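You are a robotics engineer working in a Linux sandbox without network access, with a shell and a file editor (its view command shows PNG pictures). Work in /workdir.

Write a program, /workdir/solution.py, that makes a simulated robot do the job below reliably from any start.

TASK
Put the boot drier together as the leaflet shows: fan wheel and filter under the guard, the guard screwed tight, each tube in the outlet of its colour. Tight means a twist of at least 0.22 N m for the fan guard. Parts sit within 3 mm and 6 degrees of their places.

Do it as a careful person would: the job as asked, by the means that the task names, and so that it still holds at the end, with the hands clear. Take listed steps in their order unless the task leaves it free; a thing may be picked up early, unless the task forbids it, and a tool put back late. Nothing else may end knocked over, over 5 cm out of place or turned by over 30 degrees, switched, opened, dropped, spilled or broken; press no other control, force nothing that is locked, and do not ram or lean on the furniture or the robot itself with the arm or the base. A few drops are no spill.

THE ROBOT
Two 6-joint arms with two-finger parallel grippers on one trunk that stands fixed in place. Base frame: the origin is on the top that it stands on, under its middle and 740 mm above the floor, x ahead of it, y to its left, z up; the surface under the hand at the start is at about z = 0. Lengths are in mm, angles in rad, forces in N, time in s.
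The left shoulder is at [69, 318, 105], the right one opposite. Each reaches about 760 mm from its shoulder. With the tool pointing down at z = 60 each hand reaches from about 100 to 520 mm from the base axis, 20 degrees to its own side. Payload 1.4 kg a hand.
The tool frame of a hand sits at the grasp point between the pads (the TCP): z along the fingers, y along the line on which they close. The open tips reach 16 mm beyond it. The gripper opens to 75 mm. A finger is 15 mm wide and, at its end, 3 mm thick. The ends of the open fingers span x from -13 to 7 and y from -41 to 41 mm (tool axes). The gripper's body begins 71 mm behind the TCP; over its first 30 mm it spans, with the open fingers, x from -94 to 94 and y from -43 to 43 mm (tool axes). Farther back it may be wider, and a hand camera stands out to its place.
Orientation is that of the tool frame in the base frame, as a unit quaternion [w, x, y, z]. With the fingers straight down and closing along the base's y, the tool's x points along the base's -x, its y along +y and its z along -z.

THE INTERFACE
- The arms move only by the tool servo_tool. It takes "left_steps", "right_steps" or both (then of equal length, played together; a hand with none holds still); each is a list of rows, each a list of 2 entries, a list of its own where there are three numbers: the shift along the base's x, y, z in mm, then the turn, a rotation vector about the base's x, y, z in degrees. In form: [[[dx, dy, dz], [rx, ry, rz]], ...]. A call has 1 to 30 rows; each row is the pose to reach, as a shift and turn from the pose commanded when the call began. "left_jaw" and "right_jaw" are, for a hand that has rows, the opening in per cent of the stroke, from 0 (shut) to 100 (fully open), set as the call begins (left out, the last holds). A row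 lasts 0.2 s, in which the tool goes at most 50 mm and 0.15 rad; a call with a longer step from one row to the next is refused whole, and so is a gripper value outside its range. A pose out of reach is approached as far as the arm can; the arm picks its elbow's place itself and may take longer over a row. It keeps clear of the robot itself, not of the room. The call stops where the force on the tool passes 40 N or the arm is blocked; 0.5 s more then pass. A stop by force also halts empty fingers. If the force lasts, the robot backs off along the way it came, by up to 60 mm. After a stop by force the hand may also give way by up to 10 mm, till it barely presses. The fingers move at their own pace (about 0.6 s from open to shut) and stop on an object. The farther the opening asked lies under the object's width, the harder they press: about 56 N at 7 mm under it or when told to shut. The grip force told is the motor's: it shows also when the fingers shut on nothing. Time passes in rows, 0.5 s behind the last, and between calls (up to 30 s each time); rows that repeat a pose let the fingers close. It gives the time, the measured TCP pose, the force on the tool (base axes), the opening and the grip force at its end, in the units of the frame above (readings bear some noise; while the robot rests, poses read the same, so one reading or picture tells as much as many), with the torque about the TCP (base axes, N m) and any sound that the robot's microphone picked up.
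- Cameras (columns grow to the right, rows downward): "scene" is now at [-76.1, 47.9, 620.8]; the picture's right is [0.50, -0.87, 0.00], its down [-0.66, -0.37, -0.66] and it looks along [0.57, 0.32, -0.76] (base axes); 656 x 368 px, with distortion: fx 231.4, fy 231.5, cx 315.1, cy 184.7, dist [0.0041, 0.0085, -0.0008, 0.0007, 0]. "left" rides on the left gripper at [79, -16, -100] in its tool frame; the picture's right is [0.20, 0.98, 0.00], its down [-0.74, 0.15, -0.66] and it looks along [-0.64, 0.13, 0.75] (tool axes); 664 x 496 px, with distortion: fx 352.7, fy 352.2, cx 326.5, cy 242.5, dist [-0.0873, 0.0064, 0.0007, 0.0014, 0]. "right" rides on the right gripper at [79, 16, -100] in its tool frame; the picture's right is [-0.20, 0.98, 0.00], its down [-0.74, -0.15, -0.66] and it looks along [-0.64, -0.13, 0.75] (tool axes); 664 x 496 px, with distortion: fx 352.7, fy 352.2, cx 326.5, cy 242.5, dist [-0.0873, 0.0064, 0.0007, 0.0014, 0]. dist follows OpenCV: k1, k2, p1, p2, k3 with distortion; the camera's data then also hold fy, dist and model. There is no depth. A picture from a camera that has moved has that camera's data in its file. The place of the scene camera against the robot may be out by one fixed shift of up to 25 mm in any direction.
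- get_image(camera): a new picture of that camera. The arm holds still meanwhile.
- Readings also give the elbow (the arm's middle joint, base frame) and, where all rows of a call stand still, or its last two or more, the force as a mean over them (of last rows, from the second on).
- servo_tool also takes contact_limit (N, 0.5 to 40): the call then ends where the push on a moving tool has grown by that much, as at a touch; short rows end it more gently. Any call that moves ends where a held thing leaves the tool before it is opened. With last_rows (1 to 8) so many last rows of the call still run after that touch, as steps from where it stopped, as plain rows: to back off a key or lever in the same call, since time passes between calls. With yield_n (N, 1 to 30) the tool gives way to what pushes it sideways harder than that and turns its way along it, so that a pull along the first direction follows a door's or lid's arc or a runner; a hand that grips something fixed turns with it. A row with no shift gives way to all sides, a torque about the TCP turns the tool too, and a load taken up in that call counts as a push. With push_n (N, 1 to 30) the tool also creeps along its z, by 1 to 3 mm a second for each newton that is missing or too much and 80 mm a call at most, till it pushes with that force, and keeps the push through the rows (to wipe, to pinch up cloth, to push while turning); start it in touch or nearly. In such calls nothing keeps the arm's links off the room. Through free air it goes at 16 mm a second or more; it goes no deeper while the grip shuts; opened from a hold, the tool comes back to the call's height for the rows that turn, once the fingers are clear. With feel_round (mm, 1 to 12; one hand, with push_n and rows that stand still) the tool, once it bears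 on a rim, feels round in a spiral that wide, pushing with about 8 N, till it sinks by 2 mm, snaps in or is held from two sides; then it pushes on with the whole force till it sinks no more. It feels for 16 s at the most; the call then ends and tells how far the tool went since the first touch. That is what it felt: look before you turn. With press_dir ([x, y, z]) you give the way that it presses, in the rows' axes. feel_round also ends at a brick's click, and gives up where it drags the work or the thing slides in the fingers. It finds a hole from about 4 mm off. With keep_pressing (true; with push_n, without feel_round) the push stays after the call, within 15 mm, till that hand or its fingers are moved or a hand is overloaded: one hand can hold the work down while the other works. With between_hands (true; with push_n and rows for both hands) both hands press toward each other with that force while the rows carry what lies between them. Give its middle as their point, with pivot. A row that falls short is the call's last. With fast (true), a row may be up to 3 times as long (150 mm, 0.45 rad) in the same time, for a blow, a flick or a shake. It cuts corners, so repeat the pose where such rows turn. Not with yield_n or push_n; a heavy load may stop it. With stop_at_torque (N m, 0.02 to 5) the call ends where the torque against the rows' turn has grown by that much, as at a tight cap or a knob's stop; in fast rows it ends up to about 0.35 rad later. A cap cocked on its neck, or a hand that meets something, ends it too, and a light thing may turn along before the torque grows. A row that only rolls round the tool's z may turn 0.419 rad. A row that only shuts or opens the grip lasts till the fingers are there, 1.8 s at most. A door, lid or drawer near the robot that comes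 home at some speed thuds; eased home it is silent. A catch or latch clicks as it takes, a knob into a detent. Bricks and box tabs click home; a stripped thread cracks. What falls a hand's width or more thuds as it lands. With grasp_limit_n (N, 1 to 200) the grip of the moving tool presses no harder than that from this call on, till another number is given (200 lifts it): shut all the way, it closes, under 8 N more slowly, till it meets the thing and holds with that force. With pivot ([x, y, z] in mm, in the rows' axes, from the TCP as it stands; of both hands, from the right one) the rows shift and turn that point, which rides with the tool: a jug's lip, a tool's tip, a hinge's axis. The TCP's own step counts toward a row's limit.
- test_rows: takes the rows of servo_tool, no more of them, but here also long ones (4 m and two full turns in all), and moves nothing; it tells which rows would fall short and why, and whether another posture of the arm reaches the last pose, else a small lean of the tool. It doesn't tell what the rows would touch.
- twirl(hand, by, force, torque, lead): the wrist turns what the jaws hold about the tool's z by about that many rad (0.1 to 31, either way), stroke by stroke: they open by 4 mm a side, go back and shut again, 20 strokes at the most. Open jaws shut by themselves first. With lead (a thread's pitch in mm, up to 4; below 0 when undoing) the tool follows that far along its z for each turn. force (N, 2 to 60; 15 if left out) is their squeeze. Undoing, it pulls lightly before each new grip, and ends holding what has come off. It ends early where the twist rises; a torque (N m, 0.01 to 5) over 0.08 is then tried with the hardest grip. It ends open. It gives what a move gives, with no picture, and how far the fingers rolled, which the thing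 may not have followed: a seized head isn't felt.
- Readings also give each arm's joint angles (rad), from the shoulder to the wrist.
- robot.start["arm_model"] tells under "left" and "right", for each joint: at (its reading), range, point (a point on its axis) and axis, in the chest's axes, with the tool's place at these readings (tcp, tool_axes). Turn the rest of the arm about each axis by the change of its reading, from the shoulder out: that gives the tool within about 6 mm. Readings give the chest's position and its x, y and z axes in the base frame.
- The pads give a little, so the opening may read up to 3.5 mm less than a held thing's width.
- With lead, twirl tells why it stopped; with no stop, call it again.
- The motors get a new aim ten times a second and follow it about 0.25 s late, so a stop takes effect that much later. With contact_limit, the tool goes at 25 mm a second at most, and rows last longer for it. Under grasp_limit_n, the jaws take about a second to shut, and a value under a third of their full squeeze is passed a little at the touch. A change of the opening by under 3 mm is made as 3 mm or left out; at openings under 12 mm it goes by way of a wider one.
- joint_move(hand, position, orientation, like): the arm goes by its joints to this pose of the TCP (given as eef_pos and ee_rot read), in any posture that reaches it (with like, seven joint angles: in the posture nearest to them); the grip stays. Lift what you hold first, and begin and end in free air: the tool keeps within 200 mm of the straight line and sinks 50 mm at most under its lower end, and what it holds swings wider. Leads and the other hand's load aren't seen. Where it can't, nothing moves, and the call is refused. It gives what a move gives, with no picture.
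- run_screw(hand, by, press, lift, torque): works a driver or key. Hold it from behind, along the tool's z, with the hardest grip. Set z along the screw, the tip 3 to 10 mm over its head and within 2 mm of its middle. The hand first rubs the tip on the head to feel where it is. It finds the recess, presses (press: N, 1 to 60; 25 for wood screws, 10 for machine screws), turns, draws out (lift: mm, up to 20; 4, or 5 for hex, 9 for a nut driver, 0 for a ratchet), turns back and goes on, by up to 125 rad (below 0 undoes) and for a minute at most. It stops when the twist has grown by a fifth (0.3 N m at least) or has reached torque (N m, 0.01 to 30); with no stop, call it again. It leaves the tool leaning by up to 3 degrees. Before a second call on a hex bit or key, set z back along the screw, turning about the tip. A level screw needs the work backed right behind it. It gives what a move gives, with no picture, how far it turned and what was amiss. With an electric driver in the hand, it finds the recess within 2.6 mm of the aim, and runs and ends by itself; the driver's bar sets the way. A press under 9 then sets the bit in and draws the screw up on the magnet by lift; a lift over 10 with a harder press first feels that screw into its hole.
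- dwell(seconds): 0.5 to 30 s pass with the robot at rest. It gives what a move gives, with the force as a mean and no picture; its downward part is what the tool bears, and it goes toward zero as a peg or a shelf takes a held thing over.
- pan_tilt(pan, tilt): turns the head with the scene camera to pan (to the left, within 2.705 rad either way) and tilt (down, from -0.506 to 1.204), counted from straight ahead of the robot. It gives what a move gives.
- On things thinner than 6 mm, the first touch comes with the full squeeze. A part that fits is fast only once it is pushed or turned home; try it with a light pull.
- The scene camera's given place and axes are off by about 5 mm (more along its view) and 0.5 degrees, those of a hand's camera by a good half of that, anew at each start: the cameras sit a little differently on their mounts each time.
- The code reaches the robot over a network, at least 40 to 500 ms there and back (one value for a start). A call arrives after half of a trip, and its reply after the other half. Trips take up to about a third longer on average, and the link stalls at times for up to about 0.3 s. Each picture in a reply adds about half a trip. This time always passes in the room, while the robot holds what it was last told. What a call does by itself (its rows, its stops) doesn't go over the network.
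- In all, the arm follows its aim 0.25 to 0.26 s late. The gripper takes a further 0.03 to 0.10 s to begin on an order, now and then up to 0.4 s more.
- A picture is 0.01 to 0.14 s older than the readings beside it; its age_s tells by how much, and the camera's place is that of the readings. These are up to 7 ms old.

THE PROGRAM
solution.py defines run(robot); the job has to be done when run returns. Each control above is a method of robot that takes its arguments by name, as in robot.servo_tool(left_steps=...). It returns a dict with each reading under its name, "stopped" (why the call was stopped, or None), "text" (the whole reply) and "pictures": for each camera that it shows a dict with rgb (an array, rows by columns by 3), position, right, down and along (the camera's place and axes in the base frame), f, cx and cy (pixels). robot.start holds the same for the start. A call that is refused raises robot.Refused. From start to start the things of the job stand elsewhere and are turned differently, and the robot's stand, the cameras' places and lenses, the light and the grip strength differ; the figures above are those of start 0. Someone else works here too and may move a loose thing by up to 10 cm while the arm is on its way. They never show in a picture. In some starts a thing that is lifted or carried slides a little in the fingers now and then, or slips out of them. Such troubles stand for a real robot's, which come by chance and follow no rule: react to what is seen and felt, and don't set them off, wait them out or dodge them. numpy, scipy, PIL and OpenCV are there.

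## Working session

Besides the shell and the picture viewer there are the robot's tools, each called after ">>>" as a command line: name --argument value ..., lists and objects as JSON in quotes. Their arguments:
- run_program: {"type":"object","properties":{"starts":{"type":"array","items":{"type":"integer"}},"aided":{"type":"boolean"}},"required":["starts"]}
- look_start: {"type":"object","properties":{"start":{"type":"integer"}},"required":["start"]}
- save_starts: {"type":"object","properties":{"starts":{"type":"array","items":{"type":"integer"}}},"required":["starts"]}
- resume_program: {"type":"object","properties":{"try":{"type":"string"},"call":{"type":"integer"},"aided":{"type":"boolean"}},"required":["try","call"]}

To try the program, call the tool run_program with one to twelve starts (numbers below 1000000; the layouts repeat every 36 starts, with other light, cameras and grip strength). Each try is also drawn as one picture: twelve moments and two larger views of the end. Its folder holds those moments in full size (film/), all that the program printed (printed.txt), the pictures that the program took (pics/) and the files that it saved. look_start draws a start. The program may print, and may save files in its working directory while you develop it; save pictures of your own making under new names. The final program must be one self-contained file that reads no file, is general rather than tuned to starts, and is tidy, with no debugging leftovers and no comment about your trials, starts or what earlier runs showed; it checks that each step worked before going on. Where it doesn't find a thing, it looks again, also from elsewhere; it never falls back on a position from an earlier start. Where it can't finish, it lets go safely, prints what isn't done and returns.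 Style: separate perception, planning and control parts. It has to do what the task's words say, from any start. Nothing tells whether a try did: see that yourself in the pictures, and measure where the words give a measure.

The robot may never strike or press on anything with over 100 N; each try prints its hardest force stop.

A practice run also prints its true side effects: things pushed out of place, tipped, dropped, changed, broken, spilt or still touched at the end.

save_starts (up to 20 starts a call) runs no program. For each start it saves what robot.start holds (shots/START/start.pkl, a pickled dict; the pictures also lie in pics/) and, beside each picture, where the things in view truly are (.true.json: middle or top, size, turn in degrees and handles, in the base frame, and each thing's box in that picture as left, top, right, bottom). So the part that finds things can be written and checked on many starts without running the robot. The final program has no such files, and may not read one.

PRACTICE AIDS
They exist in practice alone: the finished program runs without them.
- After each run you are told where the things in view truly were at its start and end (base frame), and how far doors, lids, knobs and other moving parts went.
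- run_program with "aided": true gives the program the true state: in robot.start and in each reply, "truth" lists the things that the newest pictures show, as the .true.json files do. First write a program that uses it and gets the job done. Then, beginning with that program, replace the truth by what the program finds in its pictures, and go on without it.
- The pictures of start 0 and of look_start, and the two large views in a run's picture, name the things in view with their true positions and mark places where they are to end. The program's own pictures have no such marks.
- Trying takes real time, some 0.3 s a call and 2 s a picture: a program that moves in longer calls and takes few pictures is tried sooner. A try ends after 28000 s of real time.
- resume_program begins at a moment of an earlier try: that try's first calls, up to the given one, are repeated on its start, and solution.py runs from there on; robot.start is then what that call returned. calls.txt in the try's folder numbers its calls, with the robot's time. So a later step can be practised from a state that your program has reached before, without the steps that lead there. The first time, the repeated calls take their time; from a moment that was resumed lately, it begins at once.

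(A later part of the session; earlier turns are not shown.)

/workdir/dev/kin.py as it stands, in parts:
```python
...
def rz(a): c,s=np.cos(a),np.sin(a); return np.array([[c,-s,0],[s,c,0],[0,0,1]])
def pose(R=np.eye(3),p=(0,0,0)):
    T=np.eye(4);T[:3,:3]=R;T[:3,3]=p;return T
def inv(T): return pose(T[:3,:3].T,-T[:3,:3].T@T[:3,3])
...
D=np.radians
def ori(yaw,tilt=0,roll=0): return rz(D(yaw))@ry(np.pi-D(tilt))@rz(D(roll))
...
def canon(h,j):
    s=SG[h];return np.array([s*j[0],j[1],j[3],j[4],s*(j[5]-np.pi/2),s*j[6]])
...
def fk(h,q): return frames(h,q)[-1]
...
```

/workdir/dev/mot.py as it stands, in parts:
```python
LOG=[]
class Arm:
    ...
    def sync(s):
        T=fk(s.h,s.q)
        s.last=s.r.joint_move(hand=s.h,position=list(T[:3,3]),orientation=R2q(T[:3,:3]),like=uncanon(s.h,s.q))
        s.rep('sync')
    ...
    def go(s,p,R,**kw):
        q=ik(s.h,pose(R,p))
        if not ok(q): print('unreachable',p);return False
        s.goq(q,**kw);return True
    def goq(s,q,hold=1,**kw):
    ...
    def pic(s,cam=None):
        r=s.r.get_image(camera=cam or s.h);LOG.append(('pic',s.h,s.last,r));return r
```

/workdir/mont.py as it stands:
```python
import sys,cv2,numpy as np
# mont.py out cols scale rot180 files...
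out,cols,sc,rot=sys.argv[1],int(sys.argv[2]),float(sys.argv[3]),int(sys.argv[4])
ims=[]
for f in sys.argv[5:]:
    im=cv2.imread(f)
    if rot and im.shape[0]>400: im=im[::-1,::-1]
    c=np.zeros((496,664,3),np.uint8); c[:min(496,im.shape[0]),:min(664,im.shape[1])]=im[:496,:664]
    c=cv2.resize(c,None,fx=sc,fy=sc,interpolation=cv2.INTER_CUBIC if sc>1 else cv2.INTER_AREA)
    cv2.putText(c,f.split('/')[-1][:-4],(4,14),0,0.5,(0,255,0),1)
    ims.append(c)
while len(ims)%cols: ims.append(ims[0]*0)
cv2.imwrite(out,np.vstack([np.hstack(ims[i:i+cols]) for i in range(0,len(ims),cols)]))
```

```bash
cd /workdir; head -40 runs/005_start4/printed.txt | cut -c1-200; P=runs/005_start4/pics; ls $P/*right.png | wc -l; python3 mont.py pics/a.png 4 0.72 1 $(ls $P/*right.png | tail -22 | awk 'NR!=4&&NR!=8&&NR!=11&&NR!=15&&NR!=13&&NR!=16')
```

```text
sync r t 0.8 [ 398. -297.  117.] dp [ 0.3 -0.   0.1] dq [0 0 0 0 0 0] [0.3, -0.1, 1.2]  []
t: 0.8
left_eef_pos: [305.8, 297.0, 122.4]
left_ee_rot: [-0.009, 0.001, 1.0, -0.002]
left_contact_force: [-0.3, -0.5, -0.7]
left_torque: [-0.01, -0.02, -0.01]
left_width: 75.1
left_grip_force: 0.1
left_joint angles: [0.009, 0.082, 0.0, 1.754, 1.323, 1.567, 0.007]
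left_elbow: [101.8, 300.1, 368.1]
right_eef_pos: [398.2, -296.7, 116.8]
right_ee_rot: [-0.018, 0.0, 1.0, 0.002]
right_contact_force: [0.3, -0.1, 1.2]
right_torque: [-0.01, -0.01, 0.01]
right_width: 75.1
right_grip_force: 0.1
right_joint angles: [0.007, 0.468, 0.0, 1.285, 1.426, 1.567, 0.007]
right_elbow: [199.0, -298.9, 341.0]
chest position: [0.0, -0.1, 104.8]
chest axes: [[1.0, 0.0, 0.0], [0.0, 1.0, 0.0], [0.0, 0.0, 1.0]]
head pan, tilt: [-0.321, 0.977]
go r t 2.4 [ 400. -200.  170.] dp [ 2.  -0.4 -0.1] dq [ -4  12 -14   9  -4  -3] [-0.7, -0.9, -1.3]  []
go r t 5.4 [ 389. -120.  149.] dp [ 0.6 -0.8  0.5] dq [-1 -4  3 -5  2 -1] [-1.1, -1.4, -0.6]  []
go r t 8.3 [ 437. -193.  143.] dp [ 0.7  2.6 -0.9] dq [  2  12 -14  10  -5   4] [1.4, 1.7, 1.0]  []
go r t 10.4 [ 365. -155.  148.] dp [ 0.1 -1.2  1.7] dq [-3 -6  1  1  2 -2] [-1.1, -1.6, 0.1]  []
go r t 13.7 [ 426. -203.  154.] dp [ 0.6  1.  -1.4] dq [ 4  5 -1 -2  7  8] [2.1, 1.2, 1.7]  []
go r t 16.9 [ 432. -188.  139.] dp [-0.  -1.2 -0.2] dq [-4 -2  2 -1 -4  3] [-6.1, -3.4, -2.8]  []
go r t 20.0 [ 376. -167.  164.] dp [ 1.  -0.1 -0.5] dq [ 3  7 -5  4  9 -5] [0.7, -0.3, 0.5]  []
go r t 23.5 [ 337. -120.  165.] dp [-0.7 -0.9 -0.5] dq [-5 -7  8 -3 -7  1] [-1.3, -1.1, 0.0]  []
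go r t 26.6 [324. -85. 183.] dp [-0.7  0.1 -3.3] dq [4 8 1 4 3 1] [-0.3, -0.2, -0.7]  []
go r t 28.8 [322. -54. 132.] dp [0.  0.6 0.9] dq [ 1 -5  3 -5 -4 -4] [-1.5, -0.7, -0.8]  []
go r t 30.9 [ 358. -150.  164.] dp [ 1.   1.  -1.2] dq [  5  14 -12   9   9   6] [1.5, 0.6, 1.6]  []
go r t 33.6 [ 362. -117.  134.] dp [-0.3  1.1 -0. ] dq [ 2 -4  7 -8 -2 -3] [-1.4, -0.4, -0.7]  []
go r t 36.5 [ 326. -122.  138.] dp [ 1.6 -1.3 -1. ] dq [-3 10 -8  6  7  6] [0.6, 0.0, 1.3]  []
go r t 39.2 [ 348. -140.  134.] dp [-1.5  1.2  1. ] dq [ 5 -6  5 -4 -2 -5] [-1.1, -0.9, -2.0]  []
go r t 42.1 [ 358. -111.  188.] dp [ 0.4  0.  -2. ] dq [ 1  8 -2  3  6  8] [0.3, 0.4, -0.3]  []
go r t 44.0 [311. -71. 135.] dp [ 0.4 -0.5  1.8] dq [-3 -8  2 -3 -4 -5] [-1.5, -1.7, -1.2]  []
go r t 46.5 [ 433. -209.  174.] dp [-1.5  2.5 -1. ] dq [ 6  2  0  4 -1  3] [1.7, 0.8, 0.4]  []
go r t 49.5 [ 432. -196.  135.] dp [ 0.7 -0.8  0.2] dq [-1  1 -2 -2  3 -8] [-4.9, -0.4, -3.1]  []
go r t 53.6 [374. -91. 138.] dp [ 2.1 -1.4 -1. ] dq [-5  7 -5  2  3  2] [2.2, 0.6, 1.1]  []
49
```

View /workdir/pics/a.png

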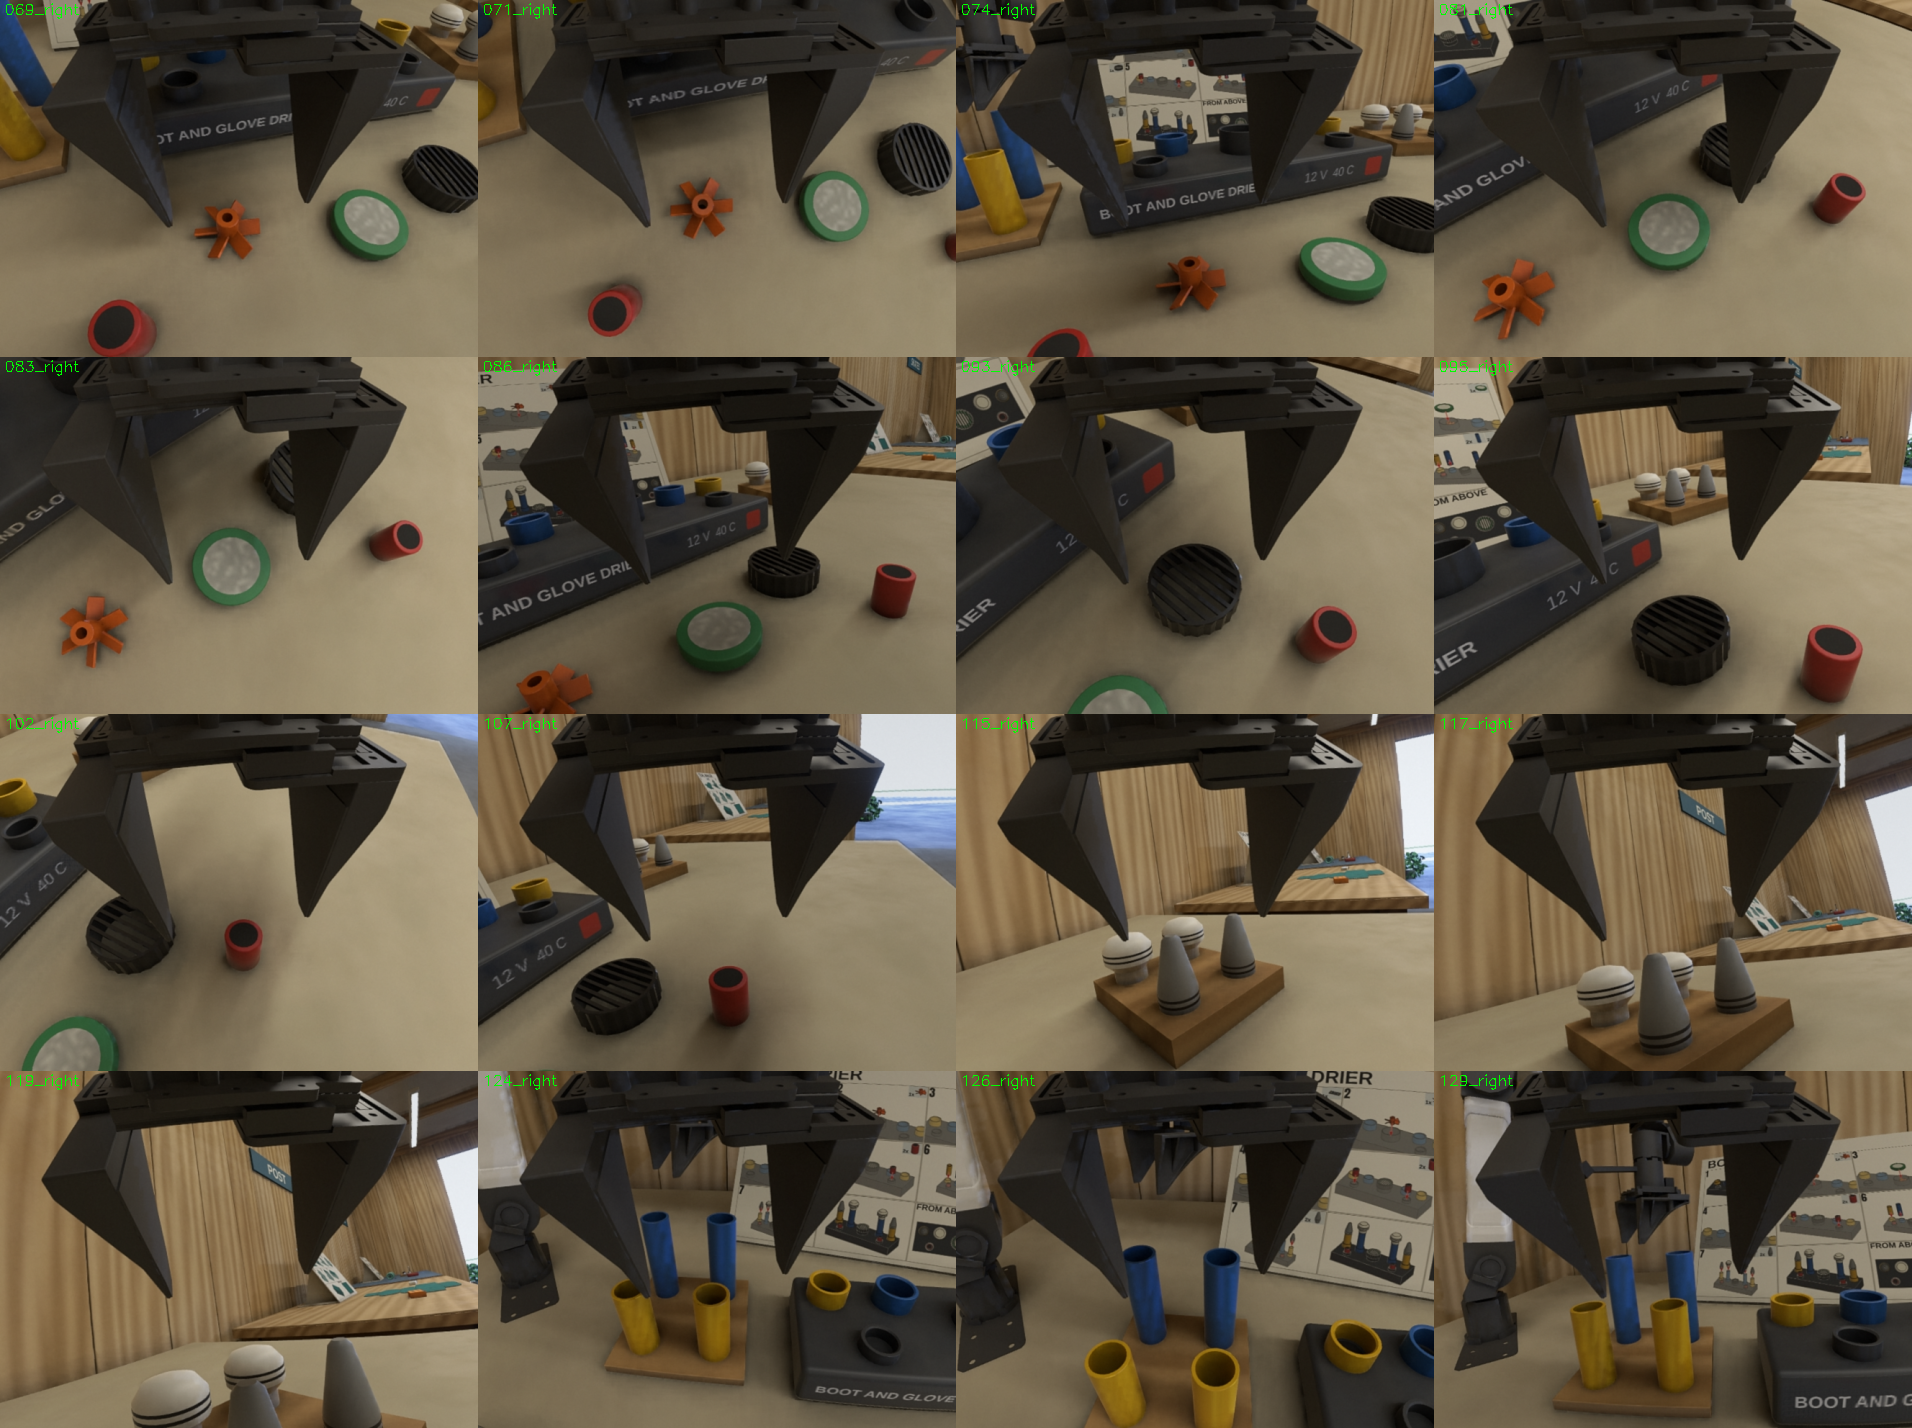

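```bash
cd /workdir; cat > dev/e3.py <<'E'
def run(robot):
  try:
    a=Arm(robot,'left');a.sync()
    r=robot.pan_tilt(pan=0.3,tilt=0.6);print(list(r['pictures']))
    c=a.pic('scene')['pictures']['scene']
    a.go([400,297,300],ori(0,70))
    p=c['position']+c['along']*240+c['right']*70
    for jaw in (100,0):
      for ang in (0,-90,90):
        R=np.column_stack([c['down'],c['along'],c['right']])@rz(D(ang))
        if a.go(p,R,left_jaw=jaw,hold=3): a.pic('scene')
      a.pic()
    for jaw in (20,40,60,80):
        a.goq(a.q,hold=4,left_jaw=jaw);a.pic();print(a.last['left_width'])
    a.go([400,297,300],ori(0,70))
    a.go([400,100,170],ori(-30,30))
    # small steps
    T=fk('left',a.q);p=T[:3,3].copy()
    for ax in range(3):
        for d in (1,1,1,1,-1,-1,-1,-1):
            p[ax]+=d;a.go(p,T[:3,:3])
    a.goq(a.q,hold=10)
    a.goq(a.q,hold=10)
  finally:
    pickle.dump(LOG,open('log.pkl','wb'))
E
cat dev/kin.py dev/mot.py dev/e3.py > solution.py
```

```text
(no output)
```

>>> run_program --starts '[21]' --aided true

```text
start 21: the program ran to its end; ended at 63 s after 50 calls; force stops 0; side effects: none; picture: runs/006_start21/film.png
truly, at the start (base frame, mm): fan wheel middle [528.0, -293.0, 10.0], turned 140.0 degrees; air filter middle [481.0, -199.0, 6.0], turned 155.0 degrees; charcoal pot middle [611.0, -225.0, 15.0], turned 162.0 degrees; charcoal pot middle [383.0, -68.0, 15.0], turned 137.0 degrees; glove nozzle middle [226.0, -36.0, 42.0], turned 148.0 degrees; boot tube middle [594.0, -597.0, 60.0], turned 159.0 degrees; boot nozzle middle [183.0, -104.0, 37.0], turned 148.0 degrees; boot tube middle [528.0, -572.0, 60.0], turned 159.0 degrees; boot nozzle middle [124.0, -66.0, 37.0], turned 148.0 degrees; glove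 nozzle middle [167.0, 1.0, 42.0], turned 148.0 degrees; fan guard middle [437.0, -101.0, 10.0], turned 130.0 degrees; blower base middle [375.0, -290.0, 35.0], turned 135.0 degrees; leaflet middle [253.0, -561.0, 133.0], turned 137.0 degrees; tube board middle [575.0, -547.0, 11.0], turned 159.0 degrees; nozzle holder middle [175.0, -51.0, 11.0], turned 148.0 degrees
truly, at the end (base frame, mm): fan wheel middle [528.0, -293.0, 10.0], turned 140.0 degrees; air filter middle [481.0, -199.0, 6.0], turned 155.0 degrees; charcoal pot middle [611.0, -225.0, 15.0], turned 162.0 degrees; charcoal pot middle [383.0, -68.0, 15.0], turned 137.0 degrees; glove tube middle [622.0, -522.0, 45.0], turned 159.0 degrees; glove nozzle middle [226.0, -36.0, 42.0], turned 148.0 degrees; boot tube middle [594.0, -597.0, 60.0], turned 159.0 degrees; boot nozzle middle [183.0, -104.0, 37.0], turned 148.0 degrees; boot tube middle [528.0, -572.0, 60.0], turned 159.0 degrees; glove tube middle [556.0, -498.0, 45.0], turned 159.0 degrees; glove nozzle middle [167.0, 1.0, 42.0], turned 148.0 degrees; fan guard middle [437.0, -101.0, 10.0], turned 130.0 degrees; blower base middle [375.0, -290.0, 35.0], turned 135.0 degrees; leaflet middle [253.0, -561.0, 133.0], turned 137.0 degrees; nozzle holder middle [175.0, -51.0, 11.0], turned 148.0 degrees; tube board middle [575.0, -547.0, 11.0], turned 159.0 degrees
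100. 170.] dp [ 0.1  1.2 -1.3] dq [  2  -7  13 -10  -1  -1] [-1.6, -0.3, -1.1]  []
go l t 34.8 [401. 100. 170.] dp [-0.4  0.7 -0.2] dq [ -1  -8  12 -10  -3  -2] [2.1, -0.5, 2.6]  []
go l t 35.7 [402. 100. 170.] dp [-0.2  0.7  0. ] dq [ 1 -7 11 -9 -2 -4] [-1.2, 1.0, -1.2]  []
go l t 36.7 [403. 100. 170.] dp [-0.4  0.2  0.2] dq [-1 -6 10 -9 -3 -5] [-1.5, 0.9, -1.0]  []
go l t 37.7 [404. 100. 170.] dp [-0.1  0.2  0.5] dq [ 0 -6  7 -8 -3 -6] [-1.1, 0.3, -0.7]  []
go l t 38.6 [403. 100. 170.] dp [ 0.6 -0.2  0.4] dq [-1 -3  3 -7 -3 -5] [0.3, -0.5, 0.0]  []
go l t 39.6 [402. 100. 170.] dp [ 1.3 -0.3  0.2] dq [ 1  0  0 -7 -2 -4] [0.6, -1.2, 0.2]  []
go l t 40.6 [401. 100. 170.] dp [ 0.9  0.  -1.7] dq [ 0  3  3 -6 -1 -2] [1.2, -0.8, 0.5]  []
go l t 41.5 [400. 100. 170.] dp [ 1.4  0.4 -0.5] dq [ 2  2  1 -5 -1 -1] [0.5, -0.5, 0.7]  []
go l t 42.5 [400. 101. 170.] dp [ 1.5 -0.3 -0.5] dq [-1  4 -1 -5 -2 -3] [1.0, 0.0, 0.1]  []
go l t 43.5 [400. 102. 170.] dp [ 1.7 -0.8 -0. ] dq [-1  4 -3 -5 -3 -5] [1.0, 0.0, 1.0]  []
go l t 44.5 [400. 103. 170.] dp [ 1.1 -0.7 -0.2] dq [-2  3 -1 -4 -4 -5] [2.3, -1.6, 1.2]  []
go l t 45.4 [400. 104. 170.] dp [ 1.2 -1.3 -0.1] dq [-2  3 -3 -4 -6 -6] [0.4, -0.8, 1.0]  []
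go l t 46.4 [400. 103. 170.] dp [ 0.9 -0.4 -0.6] dq [-2  1  1 -4 -4 -3] [0.7, -0.8, 0.3]  []
go l t 47.4 [400. 102. 170.] dp [ 0.6  0.1 -0.6] dq [-1  1  4 -5 -3 -1] [-0.4, -0.9, 0.0]  []
go l t 48.4 [400. 101. 170.] dp [ 0.3  0.3 -0.4] dq [-1 -1  4 -5 -2 -1] [-0.4, 0.9, -0.6]  []
go l t 49.3 [400. 100. 170.] dp [ 0.3  1.2 -0.4] dq [ 2 -3  6 -5 -1  3] [-0.4, 0.0, -0.2]  []
go l t 50.3 [400. 100. 171.] dp [ 0.5  1.  -0.7] dq [ 2 -3  8 -8 -1  1] [-1.5, 1.9, -1.8]  []
go l t 51.3 [400. 100. 172.] dp [0.7 0.5 0.4] dq [ 1 -4  6 -7 -3  1] [0.1, 0.1, -0.3]  []
go l t 52.2 [400. 100. 173.] dp [ 0.3  0.5 -0. ] dq [ 1 -5  6 -8 -1  1] [-1.1, 1.0, -0.8]  []
go l t 53.2 [400. 100. 174.] dp [0.6 0.5 0.1] dq [ 1 -3  6 -8 -1  1] [-1.4, 0.3, -1.0]  []
go l t 54.2 [400. 100. 173.] dp [0.3 0.2 1.1] dq [ 1 -3  1 -4 -1  1] [-1.2, 0.2, 0.5]  []
go l t 55.1 [400. 100. 172.] dp [0.2 0.1 0.8] dq [ 1 -2  1 -2 -1  1] [0.1, 0.4, 0.2]  []
go l t 56.1 [400. 100. 171.] dp [0.1 0.1 1.8] dq [ 1 -1 -4  2 -1  1] [0.5, 1.0, 0.2]  []
go l t 57.1 [400. 100. 170.] dp [-0.1  0.9  0.6] dq [ 1 -1 -1  4 -1  1] [-2.9, 1.6, -2.9]  []
go l t 59.9 [400. 100. 170.] dp [-0.2  0.6  0.7] dq [ 1 -1 -1  4 -1  1] [-0.3, 0.3, -1.2]  []
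go l t 62.9 [400. 100. 170.] dp [-0.2  0.6  0.8] dq [ 1 -1 -1  4 -1  1] [-0.3, 0.3, -1.2]  []
```

```bash
cd /workdir/dev; head -22 ../runs/006_start21/printed.txt | cut -c1-150; cat > cam.py <<'E'
from kin import *
import cv2
class Cam:
    def __init__(s,p):
        s.T=pose(np.column_stack([p['right'],p['down'],p['along']]),p['position'])
        u,_,v=np.linalg.svd(s.T[:3,:3]);s.T[:3,:3]=u@v
        s.f=np.array([p['f'],p['fy']]);s.c=np.array([p['cx'],p['cy']]);s.d=np.array(p['dist']);s.rgb=p['rgb']
    def proj(s,P,T=None):
        T=s.T if T is None else T
        Q=(np.asarray(P,float)-T[:3,3])@T[:3,:3]
        z=np.maximum(Q[...,2],1);x,y=Q[...,0]/z,Q[...,1]/z;r=np.minimum(x*x+y*y,3);k1,k2,p1,p2,k3=s.d
        g=1+r*(k1+r*k2)
        return np.stack([x*g+2*p1*x*y+p2*(r+2*x*x),y*g+p1*(r+2*y*y)+2*p2*x*y],-1)*s.f+s.c
    def ray(s,uv,T=None):
        T=s.T if T is None else T
        K=np.array([[s.f[0],0,s.c[0]],[0,s.f[1],s.c[1]],[0,0,1]])
        n=cv2.undistortPointsIter(np.asarray(uv,float).reshape(-1,1,2),K,s.d,None,None,(3,30,1e-6)).reshape(-1,2)
        return np.c_[n,np.ones(len(n))]@T[:3,:3].T
E
cat > g.py <<'E'
from cam import *
L=pickle.load(open('../runs/006_start21/log.pkl','rb'))
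ims=[]
for w,h,last,r in [l for l in L if l[0]=='pic' and 'scene' in l[3]['pictures']][1:]:
    c=Cam(r['pictures']['scene']);T=fk(h,canon(h,last[h+'_joint angles']))
    v=T[:3,:3].T@c.T[:3,2];ax=0 if abs(v[1])>abs(v[0]) else 1
    zz,aa=np.meshgrid(np.arange(-260,40,1/3),np.arange(-130,130,1/3))
    P=np.zeros(zz.shape+(3,));P[...,2]=zz;P[...,ax]=aa
    uv=c.proj(P@T[:3,:3].T+T[:3,3]).astype(np.float32)
    im=cv2.remap(c.rgb,uv[...,0],uv[...,1],cv2.INTER_CUBIC)
    im=(255*(im/255.)**0.6).astype(np.uint8)
    for z in range(-260,40,20):
        cv2.putText(im,str(z),((z+260)*3,10),0,0.35,(255,0,0))
        for a in range(-120,130,20): cv2.circle(im,((z+260)*3,(a+130)*3),1,(255,0,0),-1)
    for a in range(-120,130,20): cv2.putText(im,str(a),(0,(a+130)*3),0,0.35,(255,0,0))
    cv2.putText(im,'xy'[ax]+str((inv(T)@c.T)[:3,3].round()),(50,40),0,0.6,(0,0,255))
    ims.append(im)
print(len(ims))
k=len(ims)//2
ims=[ims[0],ims[1],ims[k],ims[k+1]]
cv2.imwrite('../pics/a.png',np.vstack([np.hstack(ims[:2]),np.hstack(ims[2:])])[...,::-1])
E
python3 g.py
```

```text
sync l t 0.8 [396. 297. 109.] dp [-0.1  0.1  0.1] dq [0 0 0 0 0 0] [0.7, -0.7, -0.1]  []
[]
go l t 5.0 [400. 297. 300.] dp [0.2 0.4 2. ] dq [-1  1 -6  4 -2 -2] [-1.6, 1.3, -3.2]  []
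go l t 9.0 [157.  25. 513.] dp [ 0.  -1.4  0.1] dq [-5  6 -4  0 -6  2] [-0.7, -0.7, -0.4]  []
unreachable [157.075  24.579 512.512]
go l t 12.7 [157.  25. 513.] dp [ 1.3  0.  -0.9] dq [17 -2  3  1 22 -2] [0.6, -0.5, 1.0]  []
go l t 16.4 [157.  25. 513.] dp [ 0.9 -0.4 -0.6] dq [-1  0  3 -3 -4  7] [-0.2, 0.4, -1.2]  []
unreachable [157.075  24.579 512.512]
go l t 20.1 [157.  25. 513.] dp [ 1.1 -0.1 -0.5] dq [10  3 -4  4 10 -5] [-0.4, -0.4, -2.5]  []
go l t 22.1 [157.  25. 513.] dp [ 0.6 -0.3 -0.5] dq [ 8  3 -4  4 10 -5] [-0.7, -0.2, 0.1]  []
15.0
go l t 24.0 [157.  25. 513.] dp [ 0.7 -0.2 -0.4] dq [ 8  3 -4  4 10  0] [0.7, -0.6, 0.5]  []
30.0
go l t 25.9 [157.  25. 513.] dp [ 0.8 -0.2 -0.4] dq [ 8  3 -4  4 10  0] [0.7, 0.3, -0.3]  []
45.0
go l t 27.7 [157.  25. 513.] dp [ 0.9 -0.2 -0.4] dq [ 8  3 -4  4 10  0] [0.9, -0.2, 0.6]  []
60.0
go l t 31.4 [400. 297. 300.] dp [ 1.  -0.   3.4] dq [ -2   8 -18  11  -3   5] [0.4, -0.4, 1.6]  []
go l t 33.8 [400. 100. 170.] dp [ 0.1  1.2 -1.3] dq [  2  -7  13 -10  -1  -1] [-1.6, -0.3, -1.1]  []
go l t 34.8 [401. 100. 170.] dp [-0.4  0.7 -0.2] dq [ -1  -8  12 -10  -3  -2] [2.1, -0.5, 2.6]  []
go l t 35.7 [402. 100. 170.] dp [-0.2  0.7  0. ] dq [ 1 -7 11 -9 -2 -4] [-1.2, 1.0, -1.2]  []
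go l t 36.7 [403. 100. 170.] dp [-0.4  0.2  0.2] dq [-1 -6 10 -9 -3 -5] [-1.5, 0.9, -1.0]  []
4
```

View /workdir/pics/a.png

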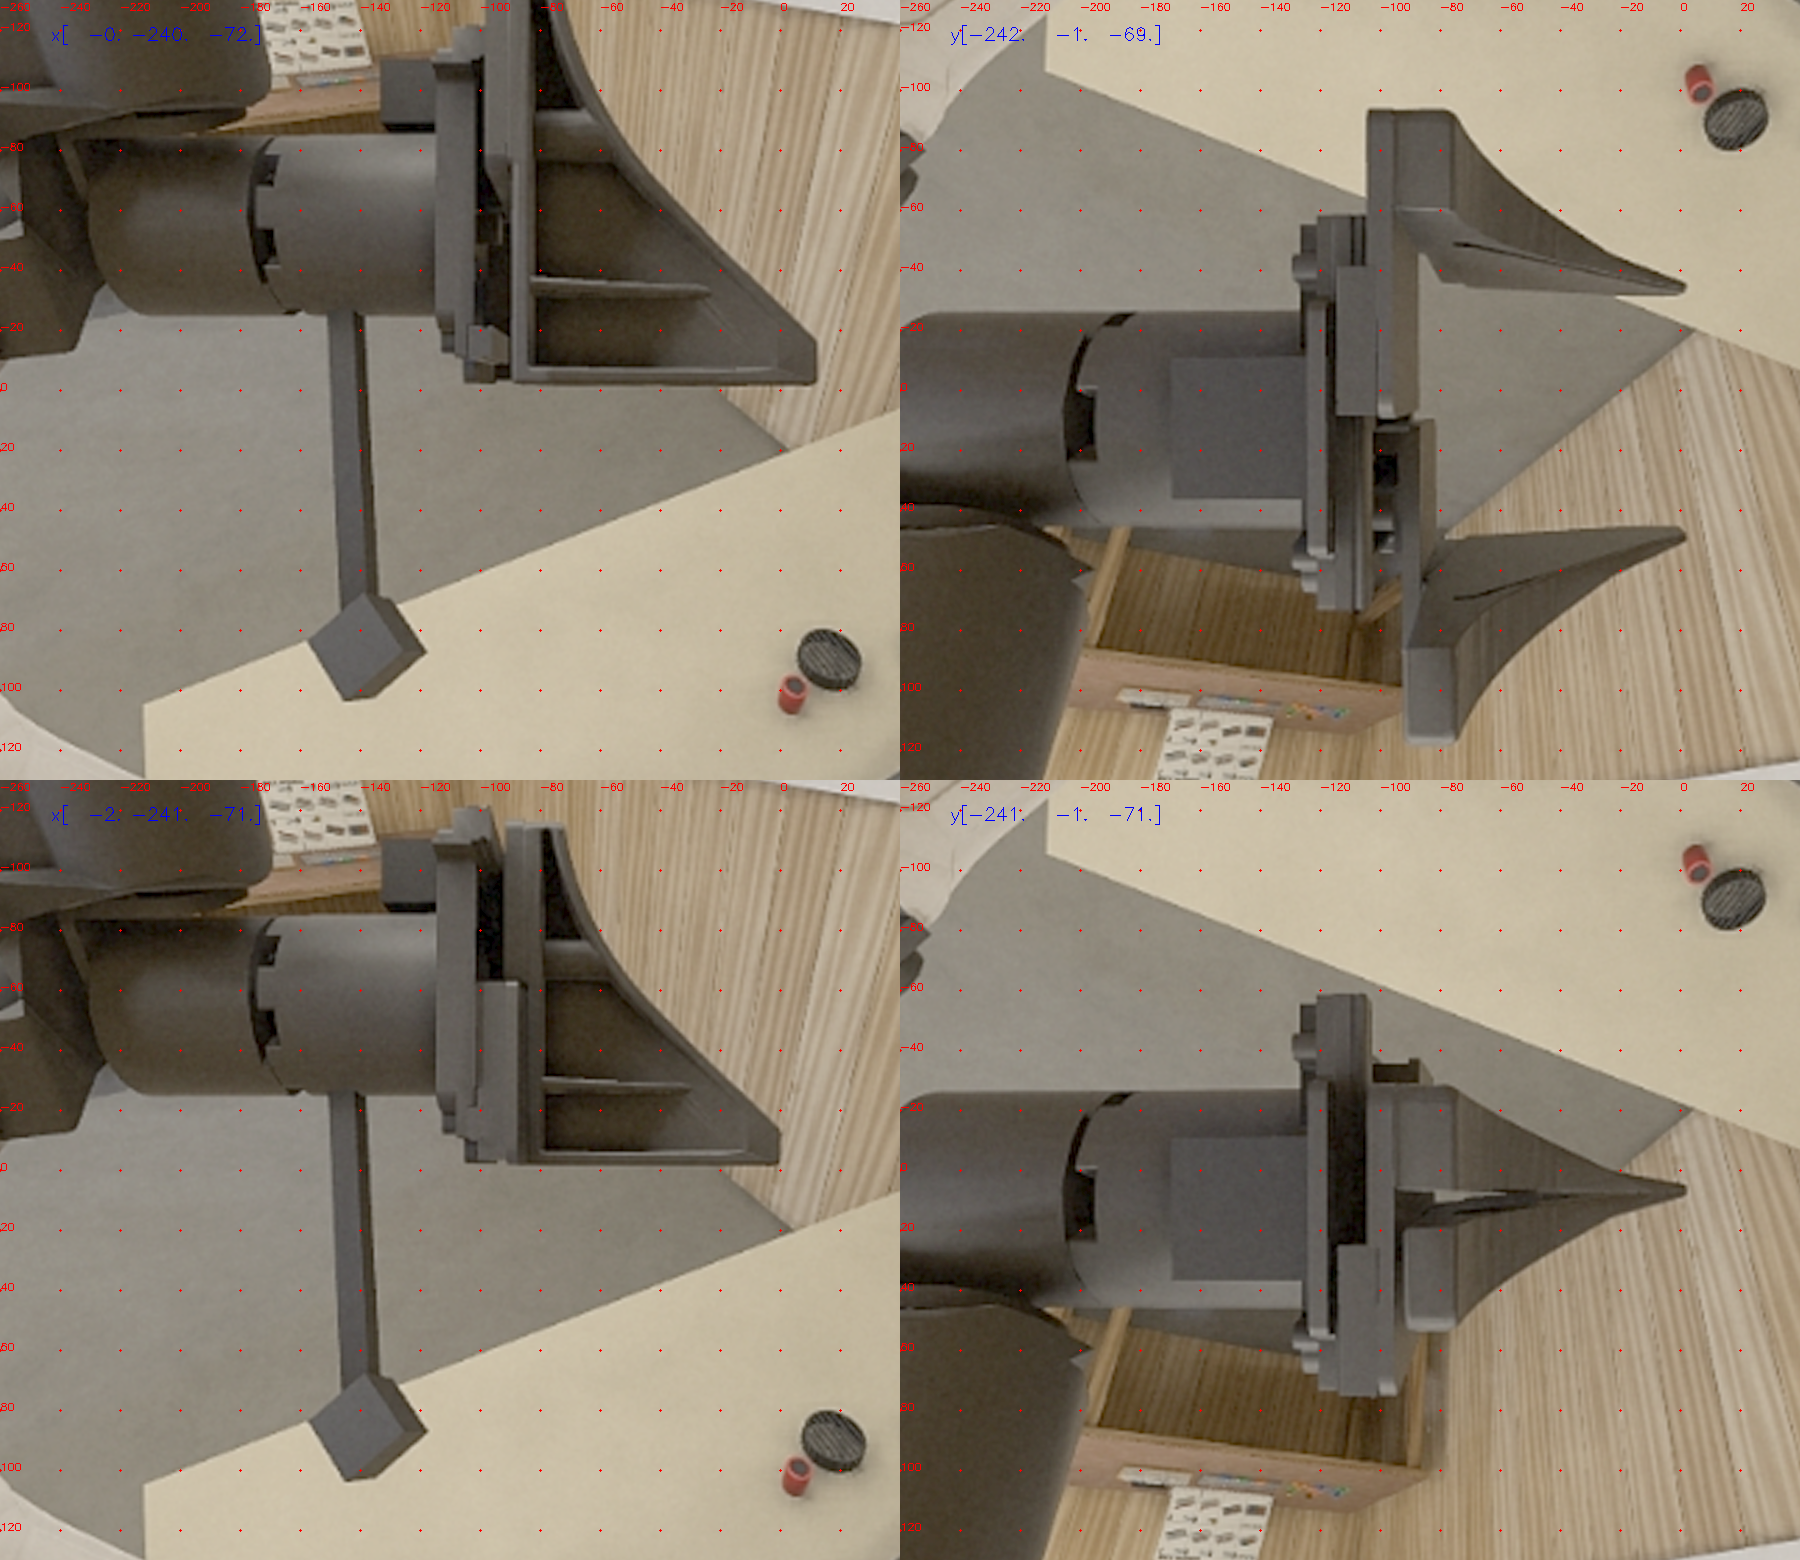

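```bash
cd /workdir/dev; cat > b0.py <<'E'
from cam import *
L=pickle.load(open('../runs/005_start4/log.pkl','rb'))
V=[l for l in L if l[0]=='pic']
B=pose(rz(D(-45)),(403,-134,0))
ims=[]
for i in (0,2,4,8,10,14,16,22):
    w,h,last,r=V[i]
    c=Cam(r['pictures'][h])
    xx,yy=np.meshgrid(np.arange(-190,190,.4),np.arange(75,-75,-.4))
    P=np.stack([xx,yy,xx*0+60],-1)
    uv=c.proj(P@B[:3,:3].T+B[:3,3]).astype(np.float32)
    im=cv2.remap(c.rgb,uv[...,0],uv[...,1],cv2.INTER_CUBIC)
    im=(255*(im/255.)**0.6).astype(np.uint8)
    for x in range(-180,190,20):
        cv2.putText(im,str(x),(int((x+190)*2.5),10),0,0.35,(255,0,0))
        for a in range(-60,70,20): cv2.circle(im,(int((x+190)*2.5),int((75-a)*2.5)),1,(255,0,0),-1)
    cv2.putText(im,str(i)+str((inv(B)@c.T)[:3,3].round()),(50,40),0,0.6,(0,255,255))
    ims.append(im)
cv2.imwrite('../pics/a.png',np.vstack([np.hstack(ims[i:i+2]) for i in range(0,6,2)])[...,::-1])
E
python3 b0.py
```

```text
(no output)
```

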